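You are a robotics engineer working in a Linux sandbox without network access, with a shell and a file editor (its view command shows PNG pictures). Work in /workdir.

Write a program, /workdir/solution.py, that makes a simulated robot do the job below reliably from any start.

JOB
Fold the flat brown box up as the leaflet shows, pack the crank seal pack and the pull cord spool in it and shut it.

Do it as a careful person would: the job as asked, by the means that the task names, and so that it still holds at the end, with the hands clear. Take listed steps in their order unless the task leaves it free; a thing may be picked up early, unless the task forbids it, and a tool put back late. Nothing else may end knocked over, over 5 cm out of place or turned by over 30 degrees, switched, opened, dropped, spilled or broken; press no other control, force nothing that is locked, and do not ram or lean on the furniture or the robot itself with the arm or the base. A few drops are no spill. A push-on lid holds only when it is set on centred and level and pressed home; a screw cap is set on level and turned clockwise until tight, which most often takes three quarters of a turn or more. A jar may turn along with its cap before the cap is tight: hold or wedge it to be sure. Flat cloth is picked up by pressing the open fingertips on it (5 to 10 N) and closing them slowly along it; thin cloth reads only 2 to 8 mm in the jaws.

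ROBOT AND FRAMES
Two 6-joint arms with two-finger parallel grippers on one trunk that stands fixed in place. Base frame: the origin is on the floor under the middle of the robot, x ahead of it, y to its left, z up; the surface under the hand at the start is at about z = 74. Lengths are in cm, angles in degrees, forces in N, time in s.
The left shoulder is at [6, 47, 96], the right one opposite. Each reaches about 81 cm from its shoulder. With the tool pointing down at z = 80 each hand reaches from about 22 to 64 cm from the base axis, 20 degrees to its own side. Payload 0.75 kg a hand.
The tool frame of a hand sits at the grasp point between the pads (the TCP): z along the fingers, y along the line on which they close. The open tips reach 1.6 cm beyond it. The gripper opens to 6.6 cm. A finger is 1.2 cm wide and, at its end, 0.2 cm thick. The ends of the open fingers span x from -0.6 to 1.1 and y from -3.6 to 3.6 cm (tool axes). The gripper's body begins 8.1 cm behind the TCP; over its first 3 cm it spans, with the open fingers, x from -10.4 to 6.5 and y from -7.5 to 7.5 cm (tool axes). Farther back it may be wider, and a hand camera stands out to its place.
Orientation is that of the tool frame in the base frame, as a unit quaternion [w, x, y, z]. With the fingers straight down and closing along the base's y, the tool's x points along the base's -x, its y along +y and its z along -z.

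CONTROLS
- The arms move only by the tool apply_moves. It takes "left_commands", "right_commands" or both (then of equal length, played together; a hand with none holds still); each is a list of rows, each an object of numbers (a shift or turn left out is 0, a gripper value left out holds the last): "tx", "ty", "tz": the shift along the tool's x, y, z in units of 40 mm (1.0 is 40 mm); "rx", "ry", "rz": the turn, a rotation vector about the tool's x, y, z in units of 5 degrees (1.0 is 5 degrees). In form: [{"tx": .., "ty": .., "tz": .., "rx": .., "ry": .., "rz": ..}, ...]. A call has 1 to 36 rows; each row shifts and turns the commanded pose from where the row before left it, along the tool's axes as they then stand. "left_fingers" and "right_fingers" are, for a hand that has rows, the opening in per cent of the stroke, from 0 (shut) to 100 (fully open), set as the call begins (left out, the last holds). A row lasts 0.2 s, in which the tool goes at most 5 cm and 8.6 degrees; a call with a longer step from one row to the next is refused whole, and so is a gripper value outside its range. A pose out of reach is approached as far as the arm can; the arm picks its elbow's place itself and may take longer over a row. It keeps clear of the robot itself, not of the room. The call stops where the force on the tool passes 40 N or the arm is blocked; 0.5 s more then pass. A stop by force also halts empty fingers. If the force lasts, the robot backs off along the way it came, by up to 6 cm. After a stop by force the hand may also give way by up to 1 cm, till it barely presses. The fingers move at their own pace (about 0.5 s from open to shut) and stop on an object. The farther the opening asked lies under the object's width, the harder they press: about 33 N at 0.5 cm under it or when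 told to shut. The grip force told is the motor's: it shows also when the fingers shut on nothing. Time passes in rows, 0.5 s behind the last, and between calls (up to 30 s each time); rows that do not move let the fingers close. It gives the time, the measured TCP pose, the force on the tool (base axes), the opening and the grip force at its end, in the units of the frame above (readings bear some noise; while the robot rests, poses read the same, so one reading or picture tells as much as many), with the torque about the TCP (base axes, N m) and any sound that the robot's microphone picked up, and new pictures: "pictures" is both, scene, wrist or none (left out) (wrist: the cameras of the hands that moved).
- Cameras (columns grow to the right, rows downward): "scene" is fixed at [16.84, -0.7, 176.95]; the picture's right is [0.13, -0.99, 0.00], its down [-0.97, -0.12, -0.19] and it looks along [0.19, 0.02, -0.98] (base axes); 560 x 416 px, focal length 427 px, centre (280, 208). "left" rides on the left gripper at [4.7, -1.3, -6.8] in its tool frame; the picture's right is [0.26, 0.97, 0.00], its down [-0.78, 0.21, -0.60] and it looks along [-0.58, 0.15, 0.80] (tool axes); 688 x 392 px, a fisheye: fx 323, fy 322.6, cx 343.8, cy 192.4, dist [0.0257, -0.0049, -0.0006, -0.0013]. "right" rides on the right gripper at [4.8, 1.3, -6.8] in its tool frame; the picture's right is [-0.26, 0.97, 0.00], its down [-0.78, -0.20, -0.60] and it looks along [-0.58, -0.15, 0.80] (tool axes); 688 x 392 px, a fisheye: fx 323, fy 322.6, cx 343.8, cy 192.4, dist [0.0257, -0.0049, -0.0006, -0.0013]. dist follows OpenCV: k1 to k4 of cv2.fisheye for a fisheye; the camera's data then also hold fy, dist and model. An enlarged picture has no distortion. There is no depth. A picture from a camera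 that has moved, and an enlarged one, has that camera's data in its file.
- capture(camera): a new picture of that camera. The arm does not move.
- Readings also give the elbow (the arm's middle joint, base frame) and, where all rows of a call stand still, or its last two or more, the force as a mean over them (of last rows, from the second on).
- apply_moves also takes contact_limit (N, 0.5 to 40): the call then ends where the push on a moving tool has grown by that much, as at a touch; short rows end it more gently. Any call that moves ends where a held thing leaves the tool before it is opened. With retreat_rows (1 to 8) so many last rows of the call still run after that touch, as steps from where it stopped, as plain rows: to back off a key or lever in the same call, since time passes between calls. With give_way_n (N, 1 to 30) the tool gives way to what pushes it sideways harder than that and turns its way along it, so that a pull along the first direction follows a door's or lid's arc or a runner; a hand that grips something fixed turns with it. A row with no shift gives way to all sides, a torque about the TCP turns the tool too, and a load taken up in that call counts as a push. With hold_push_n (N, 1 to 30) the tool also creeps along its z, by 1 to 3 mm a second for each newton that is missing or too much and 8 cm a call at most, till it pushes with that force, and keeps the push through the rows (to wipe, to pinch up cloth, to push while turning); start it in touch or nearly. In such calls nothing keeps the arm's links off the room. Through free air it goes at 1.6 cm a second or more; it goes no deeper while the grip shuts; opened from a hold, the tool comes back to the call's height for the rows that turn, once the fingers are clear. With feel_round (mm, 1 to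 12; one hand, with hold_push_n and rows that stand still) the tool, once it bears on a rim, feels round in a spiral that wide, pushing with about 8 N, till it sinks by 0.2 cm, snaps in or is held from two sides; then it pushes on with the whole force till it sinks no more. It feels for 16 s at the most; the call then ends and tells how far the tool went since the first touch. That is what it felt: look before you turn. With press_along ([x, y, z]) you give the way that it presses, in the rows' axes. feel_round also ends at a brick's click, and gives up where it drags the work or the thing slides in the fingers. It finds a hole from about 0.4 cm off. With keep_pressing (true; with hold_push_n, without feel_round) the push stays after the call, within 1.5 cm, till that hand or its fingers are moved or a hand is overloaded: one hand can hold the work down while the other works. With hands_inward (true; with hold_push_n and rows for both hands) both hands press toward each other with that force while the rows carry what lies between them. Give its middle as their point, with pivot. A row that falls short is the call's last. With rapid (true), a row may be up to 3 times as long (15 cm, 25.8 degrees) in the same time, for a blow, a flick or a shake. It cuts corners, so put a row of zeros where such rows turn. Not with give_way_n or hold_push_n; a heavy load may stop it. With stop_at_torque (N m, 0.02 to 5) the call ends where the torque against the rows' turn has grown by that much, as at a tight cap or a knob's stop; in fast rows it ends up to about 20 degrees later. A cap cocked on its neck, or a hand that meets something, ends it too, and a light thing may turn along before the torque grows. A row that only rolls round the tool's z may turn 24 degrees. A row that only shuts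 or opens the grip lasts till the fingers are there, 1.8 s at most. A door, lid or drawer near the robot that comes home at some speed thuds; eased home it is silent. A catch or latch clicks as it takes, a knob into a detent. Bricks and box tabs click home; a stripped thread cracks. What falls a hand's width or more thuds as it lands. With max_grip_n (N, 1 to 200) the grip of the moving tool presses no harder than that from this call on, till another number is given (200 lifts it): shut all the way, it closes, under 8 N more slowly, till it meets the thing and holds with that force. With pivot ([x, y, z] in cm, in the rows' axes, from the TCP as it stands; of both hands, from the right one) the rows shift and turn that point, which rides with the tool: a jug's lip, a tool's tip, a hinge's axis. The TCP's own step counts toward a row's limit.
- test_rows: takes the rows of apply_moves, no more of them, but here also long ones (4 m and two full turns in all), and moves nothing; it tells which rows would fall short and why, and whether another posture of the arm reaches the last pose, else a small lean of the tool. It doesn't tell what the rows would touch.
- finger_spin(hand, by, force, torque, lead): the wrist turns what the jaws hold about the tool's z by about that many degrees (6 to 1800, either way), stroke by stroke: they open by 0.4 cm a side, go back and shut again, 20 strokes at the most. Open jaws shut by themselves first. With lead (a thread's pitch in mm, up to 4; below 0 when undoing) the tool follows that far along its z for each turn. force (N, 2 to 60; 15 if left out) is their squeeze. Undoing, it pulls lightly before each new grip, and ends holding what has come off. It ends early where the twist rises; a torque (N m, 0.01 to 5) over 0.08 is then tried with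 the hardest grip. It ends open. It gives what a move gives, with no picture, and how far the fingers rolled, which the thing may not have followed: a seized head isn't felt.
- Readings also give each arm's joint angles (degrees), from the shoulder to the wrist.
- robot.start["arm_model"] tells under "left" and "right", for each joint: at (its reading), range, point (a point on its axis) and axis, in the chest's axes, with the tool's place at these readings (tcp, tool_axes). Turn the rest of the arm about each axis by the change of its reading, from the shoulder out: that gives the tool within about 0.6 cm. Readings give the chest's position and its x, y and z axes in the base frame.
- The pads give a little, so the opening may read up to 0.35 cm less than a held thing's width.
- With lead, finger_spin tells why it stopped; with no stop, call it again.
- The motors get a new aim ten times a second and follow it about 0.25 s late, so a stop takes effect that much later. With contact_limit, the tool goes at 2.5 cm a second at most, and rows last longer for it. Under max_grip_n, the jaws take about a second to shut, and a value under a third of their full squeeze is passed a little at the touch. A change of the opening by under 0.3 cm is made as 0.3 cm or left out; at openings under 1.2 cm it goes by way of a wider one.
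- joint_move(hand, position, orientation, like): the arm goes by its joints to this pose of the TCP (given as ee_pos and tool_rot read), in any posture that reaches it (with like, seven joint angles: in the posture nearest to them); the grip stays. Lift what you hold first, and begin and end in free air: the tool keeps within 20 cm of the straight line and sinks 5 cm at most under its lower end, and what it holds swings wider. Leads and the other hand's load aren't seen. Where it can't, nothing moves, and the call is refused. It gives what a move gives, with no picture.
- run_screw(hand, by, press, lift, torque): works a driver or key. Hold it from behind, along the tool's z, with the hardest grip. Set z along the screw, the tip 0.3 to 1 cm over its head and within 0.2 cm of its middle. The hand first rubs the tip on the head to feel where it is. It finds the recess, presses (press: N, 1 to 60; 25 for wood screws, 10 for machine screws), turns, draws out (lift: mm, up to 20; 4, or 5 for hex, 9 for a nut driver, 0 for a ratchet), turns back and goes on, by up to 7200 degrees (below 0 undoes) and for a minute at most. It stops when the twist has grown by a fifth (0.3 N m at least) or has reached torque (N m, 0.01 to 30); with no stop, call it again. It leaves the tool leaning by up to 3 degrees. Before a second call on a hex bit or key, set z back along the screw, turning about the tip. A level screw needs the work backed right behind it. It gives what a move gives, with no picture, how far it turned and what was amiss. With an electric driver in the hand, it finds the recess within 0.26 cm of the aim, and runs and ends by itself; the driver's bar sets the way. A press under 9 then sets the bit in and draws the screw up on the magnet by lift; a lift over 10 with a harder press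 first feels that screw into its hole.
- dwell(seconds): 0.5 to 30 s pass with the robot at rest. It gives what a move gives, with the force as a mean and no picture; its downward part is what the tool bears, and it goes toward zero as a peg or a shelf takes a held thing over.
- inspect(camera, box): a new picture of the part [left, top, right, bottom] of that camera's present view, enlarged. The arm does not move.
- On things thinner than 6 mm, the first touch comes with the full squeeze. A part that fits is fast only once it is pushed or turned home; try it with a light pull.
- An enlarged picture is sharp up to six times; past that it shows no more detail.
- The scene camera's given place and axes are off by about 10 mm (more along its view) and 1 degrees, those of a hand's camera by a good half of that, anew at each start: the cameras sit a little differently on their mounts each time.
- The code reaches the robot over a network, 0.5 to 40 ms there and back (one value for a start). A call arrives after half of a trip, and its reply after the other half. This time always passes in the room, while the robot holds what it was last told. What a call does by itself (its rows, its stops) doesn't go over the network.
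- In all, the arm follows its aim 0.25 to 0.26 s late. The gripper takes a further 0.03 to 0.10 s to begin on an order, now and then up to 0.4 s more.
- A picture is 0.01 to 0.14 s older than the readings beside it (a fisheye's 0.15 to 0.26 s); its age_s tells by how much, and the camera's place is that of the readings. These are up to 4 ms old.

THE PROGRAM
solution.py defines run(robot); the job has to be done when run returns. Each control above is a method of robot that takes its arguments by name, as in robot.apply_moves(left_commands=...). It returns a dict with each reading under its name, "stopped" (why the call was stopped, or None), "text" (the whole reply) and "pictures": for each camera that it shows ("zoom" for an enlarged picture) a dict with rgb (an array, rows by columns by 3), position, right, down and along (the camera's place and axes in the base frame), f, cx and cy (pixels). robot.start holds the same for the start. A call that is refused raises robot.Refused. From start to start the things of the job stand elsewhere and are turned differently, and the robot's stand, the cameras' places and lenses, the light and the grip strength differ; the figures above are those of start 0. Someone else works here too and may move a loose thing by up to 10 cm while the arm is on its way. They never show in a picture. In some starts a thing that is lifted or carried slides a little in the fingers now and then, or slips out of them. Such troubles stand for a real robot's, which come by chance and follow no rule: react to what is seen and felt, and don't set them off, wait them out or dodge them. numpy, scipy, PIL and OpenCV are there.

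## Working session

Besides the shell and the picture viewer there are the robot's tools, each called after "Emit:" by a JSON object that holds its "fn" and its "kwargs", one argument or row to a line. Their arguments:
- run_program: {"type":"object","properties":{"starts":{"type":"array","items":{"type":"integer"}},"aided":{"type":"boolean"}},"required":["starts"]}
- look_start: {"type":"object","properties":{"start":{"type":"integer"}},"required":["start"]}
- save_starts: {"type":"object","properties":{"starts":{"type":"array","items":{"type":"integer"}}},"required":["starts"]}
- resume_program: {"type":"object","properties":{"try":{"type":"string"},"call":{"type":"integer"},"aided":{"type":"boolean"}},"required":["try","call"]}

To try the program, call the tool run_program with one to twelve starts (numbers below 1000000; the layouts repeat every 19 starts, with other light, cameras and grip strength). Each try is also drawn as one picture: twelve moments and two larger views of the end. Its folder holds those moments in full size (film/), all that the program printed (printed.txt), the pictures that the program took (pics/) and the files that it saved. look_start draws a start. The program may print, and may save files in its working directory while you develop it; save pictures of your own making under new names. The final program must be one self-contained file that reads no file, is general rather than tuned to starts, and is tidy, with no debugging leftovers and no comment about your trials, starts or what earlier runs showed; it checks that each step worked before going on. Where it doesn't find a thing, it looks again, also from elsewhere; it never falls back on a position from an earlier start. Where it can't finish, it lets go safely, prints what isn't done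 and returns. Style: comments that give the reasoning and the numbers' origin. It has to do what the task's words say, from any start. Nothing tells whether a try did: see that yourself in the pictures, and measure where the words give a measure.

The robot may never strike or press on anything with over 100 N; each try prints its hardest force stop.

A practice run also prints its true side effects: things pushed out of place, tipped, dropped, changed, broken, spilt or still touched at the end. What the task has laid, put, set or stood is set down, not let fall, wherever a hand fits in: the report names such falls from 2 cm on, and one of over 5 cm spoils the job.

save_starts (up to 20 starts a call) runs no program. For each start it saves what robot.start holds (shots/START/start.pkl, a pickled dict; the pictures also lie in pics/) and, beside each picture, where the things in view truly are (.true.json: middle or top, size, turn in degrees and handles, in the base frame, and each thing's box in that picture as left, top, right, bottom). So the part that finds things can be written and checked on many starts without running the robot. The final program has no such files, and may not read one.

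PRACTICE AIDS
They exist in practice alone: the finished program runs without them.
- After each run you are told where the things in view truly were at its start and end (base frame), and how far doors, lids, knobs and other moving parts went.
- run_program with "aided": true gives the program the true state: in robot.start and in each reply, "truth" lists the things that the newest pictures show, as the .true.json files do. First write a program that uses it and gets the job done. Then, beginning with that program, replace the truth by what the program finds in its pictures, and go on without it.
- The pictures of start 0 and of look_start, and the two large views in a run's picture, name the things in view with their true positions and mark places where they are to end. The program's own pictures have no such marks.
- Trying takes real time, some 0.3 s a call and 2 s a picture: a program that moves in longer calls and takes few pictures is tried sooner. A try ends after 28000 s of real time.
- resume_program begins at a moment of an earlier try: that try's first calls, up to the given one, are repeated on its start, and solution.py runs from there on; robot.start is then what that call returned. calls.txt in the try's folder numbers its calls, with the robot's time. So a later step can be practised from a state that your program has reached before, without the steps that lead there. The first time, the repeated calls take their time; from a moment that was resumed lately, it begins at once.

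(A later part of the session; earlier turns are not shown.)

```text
truly, parts that move: flat brown box left side turns from 90 (shut) to 0 (open) degrees: -0 at the start, -0 to 63.5 on the way, 32.4 at the end; flat brown box left back ear turns from 90 (shut) to 0 (open) degrees: 0 at the start, 0 to 0.1 on the way, 0.1 at the end; flat brown box back wall turns from 90 (shut) to 0 (open) degrees: -0 at the start, -0.5 to 0.2 on the way, 0.1 at the end; flat brown box left front ear turns from 90 (shut) to 0 (open) degrees: -0 at the start, -0 to 0.4 on the way, 0.3 at the end; flat brown box front wall turns from 90 (shut) to 0 (open) degrees: -0 at the start, -0 to 0.4 on the way, 0.3 at the end; flat brown box left lid wing turns from 90 (shut) to 0 (open) degrees: 0 at the start, 0 to 0 on the way, 0 at the end; flat brown box inner wall turns from 90 (shut) to 0 (open) degrees: -0 at the start, -0 to -0 on the way, -0 at the end; flat brown box lid turns from 90 (shut) to 0 (open) degrees: 0 at the start, -0.1 to 0.2 on the way, -0.1 at the end

start 34: the program ran to its end; ended at 443 s after 238 calls; force stops 0; side effects: pb is still touched; picture: runs/063_start34/film.png
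truly, at the start (base frame, cm): flat brown box middle [42.8, 15.9, 74.1], turned 21.0 degrees; crank seal pack middle [39.6, -17.5, 74.9], turned -28.0 degrees; flat brown box inside top [42.8, 16.0, 74.3], turned 21.0 degrees; pull cord spool middle [53.0, -13.1, 75.0], turned 128.0 degrees; flat brown box left side middle [32.0, 11.7, 74.1], turned to -0.0 degrees (shut 90.0, open 0.0); flat brown box left front ear middle [35.7, 2.1, 74.1], turned to -0.0 degrees (shut 90.0, open 0.0); flat brown box left back ear middle [28.4, 21.3, 74.1], turned to 0.0 degrees (shut 90.0, open 0.0); flat brown box front wall middle [46.6, 6.0, 74.1], turned to -0.0 degrees (shut 90.0, open 0.0); flat brown box back wall middle [39.1, 25.7, 74.1], turned to -0.0 degrees (shut 90.0, open 0.0); flat brown box wall top middle [47.8, 2.9, 74.1], turned to -0.0 degrees (shut 90.0, open 0.0); flat brown box inner wall middle [48.9, 0.0, 74.1], turned to -0.0 degrees (shut 90.0, open 0.0); flat brown box left lid wing middle [25.6, 31.7, 74.1], turned to 0.0 degrees (shut 90.0, open 0.0); flat brown box right side middle [53.6, 20.0, 74.1], turned to -0.0 degrees (shut 90.0, open 0.0); flat brown box lid middle [35.5, 35.1, 74.1], turned to 0.0 degrees (shut 90.0, open 0.0); flat brown box right front ear middle [57.3, 10.4, 74.1], turned to -0.0 degrees (shut 90.0, open 0.0); flat brown box right back ear middle [50.0, 29.6, 74.1], turned to 0.0 degrees (shut 90.0, open 0.0)
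truly, at the end (base frame, cm): flat brown box middle [39.7, 8.2, 74.1], turned 23.0 degrees; crank seal pack middle [39.6, -30.7, 74.9], turned 0.0 degrees; flat brown box inside top [39.6, 8.4, 74.3], turned 23.0 degrees; pull cord spool middle [53.0, -13.1, 75.0], turned 128.0 degrees; flat brown box right side middle [47.6, 11.7, 77.1], turned to 90.5 degrees (shut 90.0, open 0.0); flat brown box back wall middle [35.5, 17.9, 74.2], turned to 0.2 degrees (shut 90.0, open 0.0); flat brown box right back ear middle [45.3, 21.3, 77.1], turned to -34.8 degrees (shut 90.0, open 0.0); flat brown box left side middle [29.4, 3.8, 75.7], turned to 31.1 degrees (shut 90.0, open 0.0); flat brown box left front ear middle [33.5, -5.6, 75.7], turned to 0.1 degrees (shut 90.0, open 0.0); flat brown box right front ear middle [53.0, 3.4, 77.1], turned to -34.9 degrees (shut 90.0, open 0.0); flat brown box left back ear middle [25.4, 13.2, 75.6], turned to 0.1 degrees (shut 90.0, open 0.0); flat brown box front wall middle [43.9, -1.5, 74.2], turned to 0.1 degrees (shut 90.0, open 0.0); flat brown box lid middle [31.5, 27.1, 74.2], turned to -0.2 degrees (shut 90.0, open 0.0); flat brown box right lid wing middle [40.9, 31.6, 74.2], turned to 0.1 degrees (shut 90.0, open 0.0); flat brown box wall top middle [45.2, -4.5, 74.2], turned to 0.0 degrees (shut 90.0, open 0.0); flat brown box inner wall middle [46.4, -7.4, 74.2], turned to -0.0 degrees (shut 90.0, open 0.0)
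truly, parts that move: flat brown box left side turns from 90 (shut) to 0 (open) degrees: -0 at the start, -0 to 62.5 on the way, 31.1 at the end; flat brown box left front ear turns from 90 (shut) to 0 (open) degrees: -0 at the start, -0 to 0.1 on the way, 0.1 at the end; flat brown box left back ear turns from 90 (shut) to 0 (open) degrees: 0 at the start, 0 to 0.2 on the way, 0.1 at the end; flat brown box front wall turns from 90 (shut) to 0 (open) degrees: -0 at the start, -0 to 0.2 on the way, 0.1 at the end; flat brown box back wall turns from 90 (shut) to 0 (open) degrees: -0 at the start, -0.4 to 0.2 on the way, 0.2 at the end; flat brown box wall top turns from 90 (shut) to 0 (open) degrees: -0 at the start, -0 to -0 on the way, 0 at the end; flat brown box inner wall turns from 90 (shut) to 0 (open) degrees: -0 at the start, -0 to -0 on the way, -0 at the end; flat brown box left lid wing turns from 90 (shut) to 0 (open) degrees: 0 at the start, 0 to 0 on the way, 0 at the end

start 23: the program ran to its end; ended at 319 s after 190 calls; force stops 1, the hardest at 42 N; side effects: pb is still touched; picture: runs/063_start23/film.png
truly, at the start (base frame, cm): flat brown box middle [33.0, 7.2, 74.1], turned 9.0 degrees; crank seal pack middle [44.0, -25.8, 74.9], turned 48.0 degrees; flat brown box inside top [33.0, 7.4, 74.3], turned 9.0 degrees; pull cord spool middle [31.3, -23.2, 75.0], turned 32.0 degrees; flat brown box back wall middle [31.3, 17.7, 74.1], turned to -0.0 degrees (shut 90.0, open 0.0); flat brown box right side middle [44.4, 9.1, 74.1], turned to -0.0 degrees (shut 90.0, open 0.0); flat brown box front wall middle [34.7, -3.2, 74.1], turned to -0.0 degrees (shut 90.0, open 0.0); flat brown box left side middle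 [21.6, 5.4, 74.1], turned to -0.0 degrees (shut 90.0, open 0.0); flat brown box right back ear middle [42.8, 19.2, 74.1], turned to 0.0 degrees (shut 90.0, open 0.0); flat brown box wall top middle [35.3, -6.4, 74.1], turned to -0.0 degrees (shut 90.0, open 0.0); flat brown box right front ear middle [46.1, -1.0, 74.1], turned to -0.0 degrees (shut 90.0, open 0.0); flat brown box left back ear middle [20.0, 15.5, 74.1], turned to 0.0 degrees (shut 90.0, open 0.0); flat brown box left front ear middle [23.3, -4.8, 74.1], turned to -0.0 degrees (shut 90.0, open 0.0); flat brown box inner wall middle [35.8, -9.6, 74.1], turned to -0.0 degrees (shut 90.0, open 0.0); flat brown box lid middle [29.7, 27.6, 74.1], turned to 0.0 degrees (shut 90.0, open 0.0); flat brown box right lid wing middle [39.9, 29.6, 74.1], turned to 0.0 degrees (shut 90.0, open 0.0)
truly, at the end (base frame, cm): flat brown box middle [38.8, 6.1, 74.1], turned 16.0 degrees; crank seal pack middle [44.0, -25.8, 74.9], turned 48.0 degrees; flat brown box inside top [38.8, 6.2, 74.3], turned 16.0 degrees; pull cord spool middle [31.3, -23.2, 75.0], turned 32.0 degrees; flat brown box right side middle [47.1, 8.4, 77.1], turned to 90.2 degrees (shut 90.0, open 0.0); flat brown box back wall middle [36.0, 16.3, 74.1], turned to 0.1 degrees (shut 90.0, open 0.0); flat brown box right back ear middle [46.0, 18.3, 77.0], turned to -33.3 degrees (shut 90.0, open 0.0); flat brown box left side middle [28.1, 3.1, 75.8], turned to 33.7 degrees (shut 90.0, open 0.0); flat brown box left front ear middle [30.9, -6.8, 75.8], turned to 0.1 degrees (shut 90.0, open 0.0); flat brown box front wall middle [41.7, -4.1, 74.2], turned to 0.2 degrees (shut 90.0, open 0.0); flat brown box right front ear middle [51.3, -0.6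, 77.1], turned to -33.3 degrees (shut 90.0, open 0.0); flat brown box left back ear middle [25.4, 13.0, 75.8], turned to 0.1 degrees (shut 90.0, open 0.0); flat brown box lid middle [33.2, 25.9, 74.2], turned to -0.1 degrees (shut 90.0, open 0.0); flat brown box right lid wing middle [43.2, 29.1, 74.2], turned to 0.0 degrees (shut 90.0, open 0.0); flat brown box wall top middle [42.5, -7.2, 74.2], turned to -0.0 degrees (shut 90.0, open 0.0); flat brown box inner wall middle [43.4, -10.3, 74.2], turned to -0.0 degrees (shut 90.0, open 0.0)
truly, parts that move: flat brown box back wall turns from 90 (shut) to 0 (open) degrees: -0 at the start, -0.1 to 0.2 on the way, 0.1 at the end; flat brown box right side turns from 90 (shut) to 0 (open) degrees: -0 at the start, -0 to 157.3 on the way, 90.2 at the end; flat brown box front wall turns from 90 (shut) to 0 (open) degrees: -0 at the start, -0 to 0.3 on the way, 0.2 at the end; flat brown box left side turns from 90 (shut) to 0 (open) degrees: -0 at the start, -0 to 65.7 on the way, 33.7 at the end; flat brown box right back ear turns from 90 (shut) to 0 (open) degrees: 0 at the start, -65.8 to 0 on the way, -33.3 at the end; flat brown box wall top turns from 90 (shut) to 0 (open) degrees: -0 at the start, -0 to -0 on the way, -0 at the end; flat brown box right front ear turns from 90 (shut) to 0 (open) degrees: -0 at the start, -65.8 to -0 on the way, -33.3 at the end; flat brown box left back ear turns from 90 (shut) to 0 (open) degrees: 0 at the start, 0 to 0.1 on the way, 0.1 at the end
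Trouble: the right hand was stopped (stopped in row 5 (left hand): the force on the tool passed its limit at 42 N (the readings are from after the stop); the commanded pose is now the measured one)

start 24: the program ran to its end; ended at 285 s after 158 calls; force stops 0; side effects: pb is still touched; picture: runs/063_start24/film.png
truly, at the start (base frame, cm): flat brown box middle [37.3, 10.1, 74.1], turned -1.0 degrees; crank seal pack middle [42.9, -27.1, 74.9], turned 149.0 degrees; flat brown box inside top [37.3, 10.2, 74.3], turned -1.0 degrees; pull cord spool middle [41.2, -16.9, 75.0], turned -87.0 degrees; flat brown box left side middle [25.7, 10.2, 74.1], turned to -0.0 degrees (shut 90.0, open 0.0); flat brown box front wall middle [37.2, -0.5, 74.1], turned to -0.0 degrees (shut 90.0, open 0.0); flat brown box back wall middle [37.4, 20.6, 74.1], turned to -0.0 degrees (shut 90.0, open 0.0); flat brown box left front ear middle [25.6, -0.1, 74.1], turned to -0.0 degrees (shut 90.0, open 0.0); flat brown box left back ear middle [25.9, 20.5, 74.1], turned to 0.0 degrees (shut 90.0, open 0.0); flat brown box wall top middle [37.1, -3.8, 74.1], turned to -0.0 degrees (shut 90.0, open 0.0); flat brown box right side middle [48.8, 9.9, 74.1], turned to -0.0 degrees (shut 90.0, open 0.0); flat brown box inner wall middle [37.1, -6.9, 74.1], turned to -0.0 degrees (shut 90.0, open 0.0); flat brown box right front ear middle [48.7, -0.3, 74.1], turned to -0.0 degrees (shut 90.0, open 0.0); flat brown box right back ear middle [49.0, 20.2, 74.1], turned to 0.0 degrees (shut 90.0, open 0.0); flat brown box lid middle [37.5, 30.7, 74.1], turned to 0.0 degrees (shut 90.0, open 0.0); flat brown box left lid wing middle [27.1, 31.2, 74.1], turned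 to 0.0 degrees (shut 90.0, open 0.0)
truly, at the end (base frame, cm): flat brown box middle [38.0, 6.0, 74.1], turned -30.0 degrees; crank seal pack middle [42.9, -27.1, 74.9], turned 149.0 degrees; flat brown box inside top [38.1, 6.2, 74.3], turned -30.0 degrees; pull cord spool middle [41.2, -16.9, 75.0], turned -87.0 degrees; flat brown box right side middle [45.4, 1.7, 77.1], turned to 90.3 degrees (shut 90.0, open 0.0); flat brown box front wall middle [32.6, -3.1, 74.2], turned to 0.2 degrees (shut 90.0, open 0.0); flat brown box right front ear middle [42.0, -7.6, 77.1], turned to -35.0 degrees (shut 90.0, open 0.0); flat brown box left side middle [28.4, 11.7, 75.6], turned to 30.9 degrees (shut 90.0, open 0.0); flat brown box wall top middle [31.0, -5.9, 74.2], turned to -0.0 degrees (shut 90.0, open 0.0); flat brown box left back ear middle [33.5, 20.5, 75.6], turned to 0.0 degrees (shut 90.0, open 0.0); flat brown box inner wall middle [29.4, -8.7, 74.2], turned to -0.0 degrees (shut 90.0, open 0.0); flat brown box back wall middle [43.3, 15.1, 74.1], turned to 0.0 degrees (shut 90.0, open 0.0); flat brown box right back ear middle [51.8, 9.2, 77.1], turned to -35.0 degrees (shut 90.0, open 0.0); flat brown box left front ear middle [23.2, 2.8, 75.6], turned to 0.2 degrees (shut 90.0, open 0.0); flat brown box left lid wing middle [39.6, 29.4, 74.2], turned to 0.0 degrees (shut 90.0, open 0.0); flat brown box lid middle [48.4, 23.8, 74.2], turned to -0.0 degrees (shut 90.0, open 0.0)
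truly, parts that move: flat brown box left side turns from 90 (shut) to 0 (open) degrees: -0 at the start, -0 to 62.1 on the way, 30.9 at the end; flat brown box front wall turns from 90 (shut) to 0 (open) degrees: -0 at the start, -0 to 0.2 on the way, 0.2 at the end; flat brown box back wall turns from 90 (shut) to 0 (open) degrees: -0 at the start, -0.1 to 0.1 on the way, 0 at the end; flat brown box left front ear turns from 90 (shut) to 0 (open) degrees: -0 at the start, -0 to 0.2 on the way, 0.2 at the end; flat brown box left back ear turns from 90 (shut) to 0 (open) degrees: 0 at the start, 0 to 0.1 on the way, 0 at the end; flat brown box wall top turns from 90 (shut) to 0 (open) degrees: -0 at the start, -0 to -0 on the way, -0 at the end; flat brown box right side turns from 90 (shut) to 0 (open) degrees: -0 at the start, -0 to 158.1 on the way, 90.3 at the end; flat brown box inner wall turns from 90 (shut) to 0 (open) degrees: -0 at the start, -0 to -0 on the way, -0 at the end

start 27: the program ran to its end; ended at 348 s after 192 calls; force stops 0; side effects: pb is still touched; picture: runs/063_start27/film.png
truly, at the start (base frame, cm): flat brown box middle [28.1, 8.7, 74.1], turned -37.0 degrees; crank seal pack middle [34.2, -18.2, 74.9], turned -53.0 degrees; flat brown box inside top [28.2, 8.8, 74.3], turned -37.0 degrees; pull cord spool middle [47.6, -17.6, 75.0], turned 134.0 degrees; flat brown box right front ear middle [31.2, -6.5, 74.1], turned to -0.0 degrees (shut 90.0, open 0.0); flat brown box back wall middle [34.4, 17.1, 74.1], turned to -0.0 degrees (shut 90.0, open 0.0); flat brown box right side middle [37.4, 1.8, 74.1], turned to -0.0 degrees (shut 90.0, open 0.0); flat brown box right back ear middle [43.5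, 10.0, 74.1], turned to 0.0 degrees (shut 90.0, open 0.0); flat brown box front wall middle [21.8, 0.2, 74.1], turned to -0.0 degrees (shut 90.0, open 0.0); flat brown box left side middle [18.8, 15.5, 74.1], turned to -0.0 degrees (shut 90.0, open 0.0); flat brown box wall top middle [19.8, -2.4, 74.1], turned to -0.0 degrees (shut 90.0, open 0.0); flat brown box inner wall middle [17.9, -5.0, 74.1], turned to -0.0 degrees (shut 90.0, open 0.0); flat brown box left back ear middle [24.9, 23.8, 74.1], turned to 0.0 degrees (shut 90.0, open 0.0); flat brown box lid middle [40.4, 25.2, 74.1], turned to -0.0 degrees (shut 90.0, open 0.0); flat brown box right lid wing middle [48.9, 19.3, 74.1], turned to 0.0 degrees (shut 90.0, open 0.0); flat brown box left lid wing middle [32.2, 31.7, 74.1], turned to 0.0 degrees (shut 90.0, open 0.0)
truly, at the end (base frame, cm): flat brown box middle [42.0, 8.1, 74.1], turned 1.0 degrees; crank seal pack middle [33.6, -31.1, 74.9], turned -60.0 degrees; flat brown box inside top [41.9, 8.3, 74.3], turned 1.0 degrees; pull cord spool middle [47.6, -17.6, 75.0], turned 134.0 degrees; flat brown box right side middle [50.6, 8.3, 77.1], turned to 89.8 degrees (shut 90.0, open 0.0); flat brown box back wall middle [41.7, 18.7, 74.1], turned to 0.1 degrees (shut 90.0, open 0.0); flat brown box left side middle [30.9, 7.9, 75.7], turned to 33.2 degrees (shut 90.0, open 0.0); flat brown box left front ear middle [31.1, -2.4, 75.7], turned to 0.1 degrees (shut 90.0, open 0.0); flat brown box front wall middle [42.2, -2.5, 74.2], turned to 0.0 degrees (shut 90.0, open 0.0); flat brown box right front ear middle [52.5, -1.4, 77.0], turned to -36.1 degrees (shut 90.0, open 0.0); flat brown box left back ear middle [30.7, 18.1, 75.7], turned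 to 0.3 degrees (shut 90.0, open 0.0); flat brown box lid middle [41.5, 28.7, 74.2], turned to -0.1 degrees (shut 90.0, open 0.0); flat brown box wall top middle [42.2, -5.7, 74.2], turned to -0.0 degrees (shut 90.0, open 0.0); flat brown box right lid wing middle [51.9, 29.3, 74.2], turned to 0.0 degrees (shut 90.0, open 0.0); flat brown box inner wall middle [42.3, -8.9, 74.2], turned to -0.0 degrees (shut 90.0, open 0.0); flat brown box left lid wing middle [31.1, 28.9, 74.2], turned to 0.0 degrees (shut 90.0, open 0.0)
truly, parts that move: flat brown box right front ear turns from 90 (shut) to 0 (open) degrees: -0 at the start, -69 to -0 on the way, -36.1 at the end; flat brown box back wall turns from 90 (shut) to 0 (open) degrees: -0 at the start, -0 to 0.2 on the way, 0.1 at the end; flat brown box right side turns from 90 (shut) to 0 (open) degrees: -0 at the start, -0 to 158.3 on the way, 89.8 at the end; flat brown box right back ear turns from 90 (shut) to 0 (open) degrees: 0 at the start, -69 to 0 on the way, -36.1 at the end; flat brown box front wall turns from 90 (shut) to 0 (open) degrees: -0 at the start, -0 to 0.1 on the way, 0 at the end; flat brown box left side turns from 90 (shut) to 0 (open) degrees: -0 at the start, -0 to 65.2 on the way, 33.2 at the end; flat brown box wall top turns from 90 (shut) to 0 (open) degrees: -0 at the start, -0 to -0 on the way, -0 at the end; flat brown box inner wall turns from 90 (shut) to 0 (open) degrees: -0 at the start, -0 to -0 on the way, -0 at the end

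start 32: the program ran to its end; ended at 319 s after 176 calls; force stops 0; side effects: pb is still touched; picture: runs/063_start32/film.png
truly, at the start (base frame, cm): flat brown box middle [42.2, 2.8, 74.1], turned 15.0 degrees; crank seal pack middle [49.2, -23.1, 74.9], turned -154.0 degrees; flat brown box inside top [42.2, 3.0, 74.3], turned 15.0 degrees; pull cord spool middle [30.8, -18.2, 75.0], turned -35.0 degrees; flat brown box left back ear middle [28.4, 9.6, 74.1], turned to 0.0 degrees (shut 90.0, open 0.0); flat brown box back wall middle [39.4, 13.0, 74.1], turned to -0.0 degrees (shut 90.0, open 0.0); flat brown box left lid wing middle [26.6, 20.3, 74.1], turned to 0.0 degrees (shut 90.0, open 0.0); flat brown box lid middle [36.7, 22.7, 74.1], turned to 0.0 degrees (shut 90.0, open 0.0); flat brown box left side middle [31.1, -0.3, 74.1], turned to -0.0 degrees (shut 90.0, open 0.0); flat brown box left front ear middle [33.8, -10.1, 74.1], turned to -0.0 degrees (shut 90.0, open 0.0); flat brown box right back ear middle [50.6, 15.8, 74.1], turned to 0.0 degrees (shut 90.0, open 0.0); flat brown box right lid wing middle [46.7, 25.8, 74.1], turned to 0.0 degrees (shut 90.0, open 0.0); flat brown box inner wall middle [46.8, -13.6, 74.1], turned to -0.0 degrees (shut 90.0, open 0.0); flat brown box wall top middle [45.9, -10.5, 74.1], turned to -0.0 degrees (shut 90.0, open 0.0); flat brown box lid flap middle [34.2, 31.9, 74.1], turned to 0.0 degrees (shut 90.0, open 0.0); flat brown box front wall middle [45.1, -7.4, 74.1], turned to -0.0 degrees (shut 90.0, open 0.0)
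truly, at the end (base frame, cm): flat brown box middle [33.1, 16.1, 74.1], turned 12.0 degrees; crank seal pack middle [49.2, -23.1, 74.9], turned -154.0 degrees; flat brown box inside top [33.0, 16.3, 74.3], turned 12.0 degrees; flat brown box front wall middle [35.3, 5.8, 74.2], turned to 0.0 degrees (shut 90.0, open 0.0); flat brown box wall top middle [36.0, 2.6, 74.2], turned to -0.0 degrees (shut 90.0, open 0.0); flat brown box right front ear middle [46.1, 8.5, 75.7], turned to 0.3 degrees (shut 90.0, open 0.0); flat brown box right side middle [44.0, 18.5, 75.7], turned to 31.1 degrees (shut 90.0, open 0.0); flat brown box inner wall middle [36.7, -0.5, 74.2], turned to -0.0 degrees (shut 90.0, open 0.0); flat brown box left front ear middle [25.5, 4.2, 77.0], turned to -24.3 degrees (shut 90.0, open 0.0); flat brown box left side middle [24.5, 14.3, 77.1], turned to 88.4 degrees (shut 90.0, open 0.0); flat brown box right back ear middle [41.7, 28.6, 75.7], turned to 0.3 degrees (shut 90.0, open 0.0); flat brown box back wall middle [30.8, 26.5, 74.1], turned to 0.0 degrees (shut 90.0, open 0.0); flat brown box left back ear middle [21.2, 23.8, 77.0], turned to -24.3 degrees (shut 90.0, open 0.0); flat brown box right lid wing middle [38.7, 38.9, 74.2], turned to 0.2 degrees (shut 90.0, open 0.0); flat brown box lid middle [28.6, 36.3, 74.2], turned to -0.0 degrees (shut 90.0, open 0.0); leaflet middle [74.4, 11.2, 87.3], turned -103.0 degrees
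truly, parts that move: flat brown box left back ear turns from 90 (shut) to 0 (open) degrees: 0 at the start, -50.5 to 0.3 on the way, -24.3 at the end; flat brown box back wall turns from 90 (shut) to 0 (open) degrees: -0 at the start, -0.1 to 0.1 on the way, 0 at the end; flat brown box left lid wing turns from 90 (shut) to 0 (open) degrees: 0 at the start, 0 to 0 on the way, 0 at the end; flat brown box lid turns from 90 (shut) to 0 (open) degrees: 0 at the start, -0.1 to 0.1 on the way, -0 at the end; flat brown box left side turns from 90 (shut) to 0 (open) degrees: -0 at the start, -0 to 152.7 on the way, 88.4 at the end; flat brown box left front ear turns from 90 (shut) to 0 (open) degrees: -0 at the start, -50.5 to -0 on the way, -24.3 at the end; flat brown box right back ear turns from 90 (shut) to 0 (open) degrees: 0 at the start, 0 to 0.3 on the way, 0.3 at the end; flat brown box right lid wing turns from 90 (shut) to 0 (open) degrees: 0 at the start, 0 to 0.2 on the way, 0.2 at the end

start 25: the program ran to its end; ended at 432 s after 245 calls; force stops 1, the hardest at 42 N; side effects: pb is still touched; picture: runs/063_start25/film.png
truly, at the start (base frame, cm): flat brown box middle [28.7, 2.8, 74.1], turned -16.0 degrees; crank seal pack middle [52.1, -11.7, 74.9], turned 59.0 degrees; flat brown box inside top [28.7, 2.9, 74.3], turned -16.0 degrees; pull cord spool middle [45.9, -24.3, 75.0], turned 31.0 degrees; flat brown box right side middle [39.8, -0.5, 74.1], turned to -0.0 degrees (shut 90.0, open 0.0); flat brown box back wall middle [31.6, 12.9, 74.1], turned to -0.0 degrees (shut 90.0, open 0.0); flat brown box right back ear middle [42.6, 9.4, 74.1], turned to 0.0 degrees (shut 90.0, open 0.0); flat brown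 box right front ear middle [36.9, -10.3, 74.1], turned to -0.0 degrees (shut 90.0, open 0.0); flat brown box front wall middle [25.7, -7.4, 74.1], turned to -0.0 degrees (shut 90.0, open 0.0); flat brown box lid middle [34.5, 22.6, 74.1], turned to 0.0 degrees (shut 90.0, open 0.0); flat brown box right lid wing middle [44.5, 20.0, 74.1], turned to 0.0 degrees (shut 90.0, open 0.0); flat brown box left side middle [17.6, 6.0, 74.1], turned to -0.0 degrees (shut 90.0, open 0.0); flat brown box left back ear middle [20.5, 15.8, 74.1], turned to 0.0 degrees (shut 90.0, open 0.0); flat brown box wall top middle [24.8, -10.5, 74.1], turned to -0.0 degrees (shut 90.0, open 0.0); flat brown box inner wall middle [23.9, -13.6, 74.1], turned to -0.0 degrees (shut 90.0, open 0.0); flat brown box left front ear middle [14.7, -3.9, 74.1], turned to -0.0 degrees (shut 90.0, open 0.0)
truly, at the end (base frame, cm): flat brown box middle [38.3, 12.0, 74.1], turned 15.0 degrees; crank seal pack middle [52.1, -11.7, 74.9], turned 59.0 degrees; flat brown box inside top [38.2, 12.2, 74.3], turned 15.0 degrees; pull cord spool middle [45.9, -24.3, 75.0], turned 31.0 degrees; flat brown box right side middle [46.6, 14.3, 77.1], turned to 90.1 degrees (shut 90.0, open 0.0); flat brown box back wall middle [35.5, 22.2, 74.1], turned to 0.1 degrees (shut 90.0, open 0.0); flat brown box right back ear middle [45.8, 24.1, 77.0], turned to -36.1 degrees (shut 90.0, open 0.0); flat brown box left side middle [27.5, 9.1, 75.7], turned to 31.8 degrees (shut 90.0, open 0.0); flat brown box left front ear middle [30.2, -0.8, 75.7], turned to 0.2 degrees (shut 90.0, open 0.0); flat brown box front wall middle [41.0, 1.8, 74.2], turned to 0.0 degrees (shut 90.0, open 0.0); flat brown box right front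 ear middle [49.7, 4.5, 77.1], turned to -8.0 degrees (shut 90.0, open 0.0); flat brown box left back ear middle [24.9, 19.1, 75.7], turned to 0.1 degrees (shut 90.0, open 0.0); flat brown box lid middle [32.9, 31.9, 74.2], turned to -0.1 degrees (shut 90.0, open 0.0); flat brown box wall top middle [41.9, -1.3, 74.2], turned to 0.0 degrees (shut 90.0, open 0.0); flat brown box right lid wing middle [42.9, 35.0, 74.2], turned to 0.5 degrees (shut 90.0, open 0.0); leaflet middle [59.7, 25.8, 87.3], turned -86.0 degrees
truly, parts that move: flat brown box right side turns from 90 (shut) to 0 (open) degrees: -0 at the start, -0 to 158.6 on the way, 90.1 at the end; flat brown box back wall turns from 90 (shut) to 0 (open) degrees: -0 at the start, -0 to 0.5 on the way, 0.1 at the end; flat brown box right back ear turns from 90 (shut) to 0 (open) degrees: 0 at the start, -69.9 to 0 on the way, -36.1 at the end; flat brown box right front ear turns from 90 (shut) to 0 (open) degrees: -0 at the start, -69.9 to 4.3 on the way, -8 at the end; flat brown box front wall turns from 90 (shut) to 0 (open) degrees: -0 at the start, -0 to 0.3 on the way, 0 at the end; flat brown box lid turns from 90 (shut) to 0 (open) degrees: 0 at the start, -0.1 to 0 on the way, -0.1 at the end; flat brown box right lid wing turns from 90 (shut) to 0 (open) degrees: 0 at the start, 0 to 0.5 on the way, 0.5 at the end; flat brown box left side turns from 90 (shut) to 0 (open) degrees: -0 at the start, -0 to 62.4 on the way, 31.8 at the end

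start 26: the program ran to its end; ended at 354 s after 198 calls; force stops 1, the hardest at 43 N; side effects: pb is still touched; picture: runs/063_start26/film.png
truly, at the start (base frame, cm): flat brown box middle [39.4, 12.2, 74.1], turned 11.0 degrees; crank seal pack middle [49.7, -25.6, 74.9], turned -62.0 degrees; flat brown box inside top [39.3, 12.4, 74.3], turned 11.0 degrees; pull cord spool middle [38.9, -16.1, 75.0], turned 154.0 degrees; flat brown box left side middle [28.0, 10.0, 74.1], turned to 0.0 degrees (shut 90.0, open 0.0); flat brown box left back ear middle [26.1, 20.1, 74.1], turned to 0.0 degrees (shut 90.0, open 0.0); flat brown box back wall middle [37.4, 22.6, 74.1], turned to -0.0 degrees (shut 90.0, open 0.0); flat brown box left front ear middle [30.0, 0.0, 74.1], turned to -0.0 degrees (shut 90.0, open 0.0); flat brown box front wall middle [41.4, 1.8, 74.1], turned to -0.0 degrees (shut 90.0, open 0.0); flat brown box wall top middle [42.0, -1.3, 74.1], turned to -0.0 degrees (shut 90.0, open 0.0); flat brown box right side middle [50.7, 14.4, 74.1], turned to -0.0 degrees (shut 90.0, open 0.0); flat brown box inner wall middle [42.6, -4.5, 74.1], turned to -0.0 degrees (shut 90.0, open 0.0); flat brown box right back ear middle [48.8, 24.5, 74.1], turned to 0.0 degrees (shut 90.0, open 0.0); flat brown box lid middle [35.5, 32.5, 74.1], turned to 0.0 degrees (shut 90.0, open 0.0); flat brown box right front ear middle [52.6, 4.3, 74.1], turned to -0.0 degrees (shut 90.0, open 0.0); flat brown box left lid wing middle [25.2, 30.9, 74.1], turned to 0.0 degrees (shut 90.0, open 0.0)
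truly, at the end (base frame, cm): flat brown box middle [39.1, 10.9, 74.1], turned 21.0 degrees; crank seal pack middle [49.7, -25.6, 74.9], turned -62.0 degrees; flat brown box inside top [39.1, 11.1, 74.3], turned 21.0 degrees; pull cord spool middle [38.9, -28.7, 75.0], turned 154.0 degrees; flat brown box front wall middle [42.9, 1.1, 74.2], turned to 0.0 degrees (shut 90.0, open 0.0); flat brown box wall top middle [44.1, -2.0, 74.2], turned to -0.0 degrees (shut 90.0, open 0.0); flat brown box right side middle [49.5, 14.9, 75.8], turned to 33.8 degrees (shut 90.0, open 0.0); flat brown box left front ear middle [33.4, -2.0, 77.0], turned to -23.3 degrees (shut 90.0, open 0.0); flat brown box inner wall middle [45.2, -4.9, 74.2], turned to -0.0 degrees (shut 90.0, open 0.0); flat brown box left side middle [31.0, 7.8, 77.1], turned to 88.0 degrees (shut 90.0, open 0.0); flat brown box right front ear middle [53.1, 5.3, 75.8], turned to 0.1 degrees (shut 90.0, open 0.0); flat brown box right back ear middle [45.8, 24.5, 75.8], turned to 0.1 degrees (shut 90.0, open 0.0); flat brown box back wall middle [35.4, 20.8, 74.1], turned to 0.0 degrees (shut 90.0, open 0.0); flat brown box left back ear middle [26.3, 16.8, 77.0], turned to -23.3 degrees (shut 90.0, open 0.0); flat brown box right lid wing middle [41.4, 34.2, 74.2], turned to 0.1 degrees (shut 90.0, open 0.0); leaflet middle [72.5, 12.6, 87.3], turned -90.0 degrees
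truly, parts that move: flat brown box left side turns from 90 (shut) to 0 (open) degrees: 0 at the start, 0 to 152.3 on the way, 88 at the end; flat brown box left back ear turns from 90 (shut) to 0 (open) degrees: 0 at the start, -49 to 0.1 on the way, -23.3 at the end; flat brown box back wall turns from 90 (shut) to 0 (open) degrees: -0 at the start, -0 to 0.1 on the way, 0 at the end; flat brown box left front ear turns from 90 (shut) to 0 (open) degrees: -0 at the start, -49.1 to -0 on the way, -23.3 at the end; flat brown box front wall turns from 90 (shut) to 0 (open) degrees: -0 at the start, -0 to 0.4 on the way, 0 at the end; flat brown box wall top turns from 90 (shut) to 0 (open) degrees: -0 at the start, -0 to -0 on the way, -0 at the end; flat brown box right side turns from 90 (shut) to 0 (open) degrees: -0 at the start, -0 to 66 on the way, 33.8 at the end; flat brown box inner wall turns from 90 (shut) to 0 (open) degrees: -0 at the start, -0 to -0 on the way, -0 at the end
Trouble: the right hand was stopped (stopped in row 5 (left hand): the force on the tool passed its limit at 43 N (the readings are from after the stop); the commanded pose is now the measured one)

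start 19: the program ran to its end; ended at 618 s after 387 calls; force stops 1, the hardest at 40 N; side effects: none; picture: runs/063_start19/film.png
truly, at the start (base frame, cm): flat brown box middle [31.1, 10.9, 74.1], turned -3.0 degrees; crank seal pack middle [32.3, -23.6, 74.9], turned -144.0 degrees; flat brown box inside top [31.1, 11.1, 74.3], turned -3.0 degrees; pull cord spool middle [52.4, -24.4, 75.0], turned -159.0 degrees; flat brown box back wall middle [31.7, 21.5, 74.1], turned to -0.0 degrees (shut 90.0, open 0.0); flat brown box right side middle [42.7, 10.3, 74.1], turned to -0.0 degrees (shut 90.0, open 0.0); flat brown box right back ear middle [43.2, 20.5, 74.1], turned to 0.0 degrees (shut 90.0, open 0.0); flat brown box left side middle [19.6, 11.5, 74.1], turned to -0.0 degrees (shut 90.0, open 0.0); flat brown box front wall middle [30.6, 0.3, 74.1], turned to -0.0 degrees (shut 90.0, open 0.0); flat brown box left back ear middle [20.1, 21.7, 74.1], turned to 0.0 degrees (shut 90.0, open 0.0); flat brown box right front ear middle [42.1, 0.0, 74.1], turned to -0.0 degrees (shut 90.0, open 0.0); flat brown box wall top middle [30.4, -2.9, 74.1], turned to -0.0 degrees (shut 90.0, open 0.0); flat brown box lid middle [32.2, 31.5, 74.1], turned to 0.0 degrees (shut 90.0, open 0.0); flat brown box left front ear middle [19.0, 1.2, 74.1], turned to -0.0 degrees (shut 90.0, open 0.0); flat brown box inner wall middle [30.2, -6.1, 74.1], turned to -0.0 degrees (shut 90.0, open 0.0); flat brown box right lid wing middle [42.6, 31.3, 74.1], turned to 0.0 degrees (shut 90.0, open 0.0)
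truly, at the end (base frame, cm): flat brown box middle [32.3, 9.5, 74.1], turned -45.0 degrees; crank seal pack middle [32.3, -23.6, 74.9], turned -144.0 degrees; flat brown box inside top [32.4, 9.6, 74.3], turned -45.0 degrees; pull cord spool middle [52.4, -24.4, 75.0], turned -159.0 degrees; flat brown box left lid wing middle [39.8, 31.7, 74.2], turned to 0.1 degrees (shut 90.0, open 0.0); flat brown box left back ear middle [31.4, 24.9, 74.2], turned to 0.3 degrees (shut 90.0, open 0.0); flat brown box left side middle [24.1, 17.7, 74.2], turned to 0.4 degrees (shut 90.0, open 0.0); flat brown box lid middle [46.9, 24.1, 74.2], turned to -0.1 degrees (shut 90.0, open 0.0); flat brown box back wall middle [39.8, 17.0, 74.2], turned to 0.1 degrees (shut 90.0, open 0.0); flat brown box lid flap middle [53.7, 30.8, 74.1], turned to 0.0 degrees (shut 90.0, open 0.0); flat brown box left front ear middle [16.8, 10.4, 74.2], turned to 0.3 degrees (shut 90.0, open 0.0)
truly, parts that move: flat brown box back wall turns from 90 (shut) to 0 (open) degrees: -0 at the start, -0 to 0.2 on the way, 0.1 at the end; flat brown box right side turns from 90 (shut) to 0 (open) degrees: -0 at the start, -0 to 16.1 on the way, 2.4 at the end; flat brown box right back ear turns from 90 (shut) to 0 (open) degrees: 0 at the start, 0 to 0.4 on the way, 0.3 at the end; flat brown box left side turns from 90 (shut) to 0 (open) degrees: -0 at the start, -0 to 0.4 on the way, 0.4 at the end; flat brown box front wall turns from 90 (shut) to 0 (open) degrees: -0 at the start, -0 to 0.6 on the way, 0.1 at the end; flat brown box left back ear turns from 90 (shut) to 0 (open) degrees: 0 at the start, 0 to 0.3 on the way, 0.3 at the end; flat brown box right front ear turns from 90 (shut)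 to 0 (open) degrees: -0 at the start, -0 to 0.4 on the way, 0.1 at the end; flat brown box wall top turns from 90 (shut) to 0 (open) degrees: -0 at the start, -0.1 to -0 on the way, -0 at the end
Trouble: sliding the box was stopped
Trouble: failed to lift the far side
left 21

start 20: the program ran to its end; ended at 386 s after 209 calls; force stops 1, the hardest at 40 N; side effects: none; picture: runs/063_start20/film.png
truly, at the start (base frame, cm): flat brown box middle [32.0, 11.5, 74.1], turned 2.0 degrees; crank seal pack middle [30.2, -30.9, 74.9], turned -1.0 degrees; flat brown box inside top [32.0, 11.6, 74.3], turned 2.0 degrees; pull cord spool middle [34.4, -18.1, 75.0], turned -73.0 degrees; flat brown box front wall middle [32.4, 0.9, 74.1], turned to -0.0 degrees (shut 90.0, open 0.0); flat brown box right side middle [43.6, 11.8, 74.1], turned to -0.0 degrees (shut 90.0, open 0.0); flat brown box wall top middle [32.4, -2.3, 74.1], turned to -0.0 degrees (shut 90.0, open 0.0); flat brown box right front ear middle [43.9, 1.5, 74.1], turned to -0.0 degrees (shut 90.0, open 0.0); flat brown box inner wall middle [32.5, -5.5, 74.1], turned to -0.0 degrees (shut 90.0, open 0.0); flat brown box back wall middle [31.7, 22.0, 74.1], turned to -0.0 degrees (shut 90.0, open 0.0); flat brown box left side middle [20.5, 11.1, 74.1], turned to -0.0 degrees (shut 90.0, open 0.0); flat brown box left front ear middle [20.8, 0.9, 74.1], turned to -0.0 degrees (shut 90.0, open 0.0); flat brown box right back ear middle [43.3, 22.1, 74.1], turned to 0.0 degrees (shut 90.0, open 0.0); flat brown box left back ear middle [20.2, 21.4, 74.1], turned to 0.0 degrees (shut 90.0, open 0.0); flat brown box lid middle [31.4, 32.1, 74.1], turned to 0.0 degrees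 (shut 90.0, open 0.0); flat brown box right lid wing middle [41.8, 32.7, 74.1], turned to 0.0 degrees (shut 90.0, open 0.0)
truly, at the end (base frame, cm): flat brown box middle [43.3, -6.3, 74.1], turned 0.0 degrees; crank seal pack middle [30.2, -30.9, 74.9], turned -1.0 degrees; flat brown box inside top [43.3, -6.1, 74.3], turned 0.0 degrees; pull cord spool middle [41.1, -33.5, 75.0], turned -73.0 degrees; flat brown box left side middle [32.0, -6.3, 75.4], turned to 25.7 degrees (shut 90.0, open 0.0); flat brown box right side middle [52.0, -6.2, 77.1], turned to 89.9 degrees (shut 90.0, open 0.0); flat brown box right front ear middle [53.6, -16.0, 77.0], turned to -33.1 degrees (shut 90.0, open 0.0); flat brown box front wall middle [43.4, -16.9, 74.2], turned to 0.1 degrees (shut 90.0, open 0.0); flat brown box left back ear middle [32.0, 3.9, 75.4], turned to 0.5 degrees (shut 90.0, open 0.0); flat brown box wall top middle [43.4, -20.1, 74.2], turned to -0.1 degrees (shut 90.0, open 0.0); flat brown box left front ear middle [32.1, -16.6, 75.4], turned to -0.0 degrees (shut 90.0, open 0.0); flat brown box inner wall middle [43.4, -23.3, 74.2], turned to -0.0 degrees (shut 90.0, open 0.0); flat brown box right back ear middle [53.5, 3.6, 77.0], turned to -33.1 degrees (shut 90.0, open 0.0); flat brown box back wall middle [43.2, 4.3, 74.2], turned to 0.0 degrees (shut 90.0, open 0.0); flat brown box left lid wing middle [32.8, 14.6, 74.2], turned to 0.0 degrees (shut 90.0, open 0.0); flat brown box lid middle [43.2, 14.3, 74.2], turned to -0.0 degrees (shut 90.0, open 0.0)
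truly, parts that move: flat brown box front wall turns from 90 (shut) to 0 (open) degrees: -0 at the start, -0 to 0.2 on the way, 0.1 at the end; flat brown box right side turns from 90 (shut) to 0 (open) degrees: -0 at the start, -0.1 to 157.2 on the way, 89.9 at the end; flat brown box wall top turns from 90 (shut) to 0 (open) degrees: -0 at the start, -0.1 to -0 on the way, -0.1 at the end; flat brown box right front ear turns from 90 (shut) to 0 (open) degrees: -0 at the start, -65.6 to -0 on the way, -33.1 at the end; flat brown box inner wall turns from 90 (shut) to 0 (open) degrees: -0 at the start, -0 to -0 on the way, -0 at the end; flat brown box back wall turns from 90 (shut) to 0 (open) degrees: -0 at the start, -0 to 0.1 on the way, 0 at the end; flat brown box left side turns from 90 (shut) to 0 (open) degrees: -0 at the start, -0 to 52 on the way, 25.7 at the end; flat brown box left front ear turns from 90 (shut) to 0 (open) degrees: -0 at the start, -0 to -0 on the way, -0 at the end
Trouble: the left hand was stopped (stopped in row 5 (right hand): the force on the tool passed its limit at 40 N (the readings are from after the stop); the commanded pose is now the measured one)
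```

```bash
cd /workdir && python3 dev/side.py runs/063_start* | cut -c1-150
```

```text
Traceback (most recent call last):
  File "/workdir/dev/side.py", line 16, in <module>
    elif abs(g[0])>7 and m[2]==way[1][0].upper(): legs.append((int(m[1]),g,e,F,box,P(m[9]) if m[6] else np.zeros(3)))
                               ^^^
NameError: name 'way' is not defined
```

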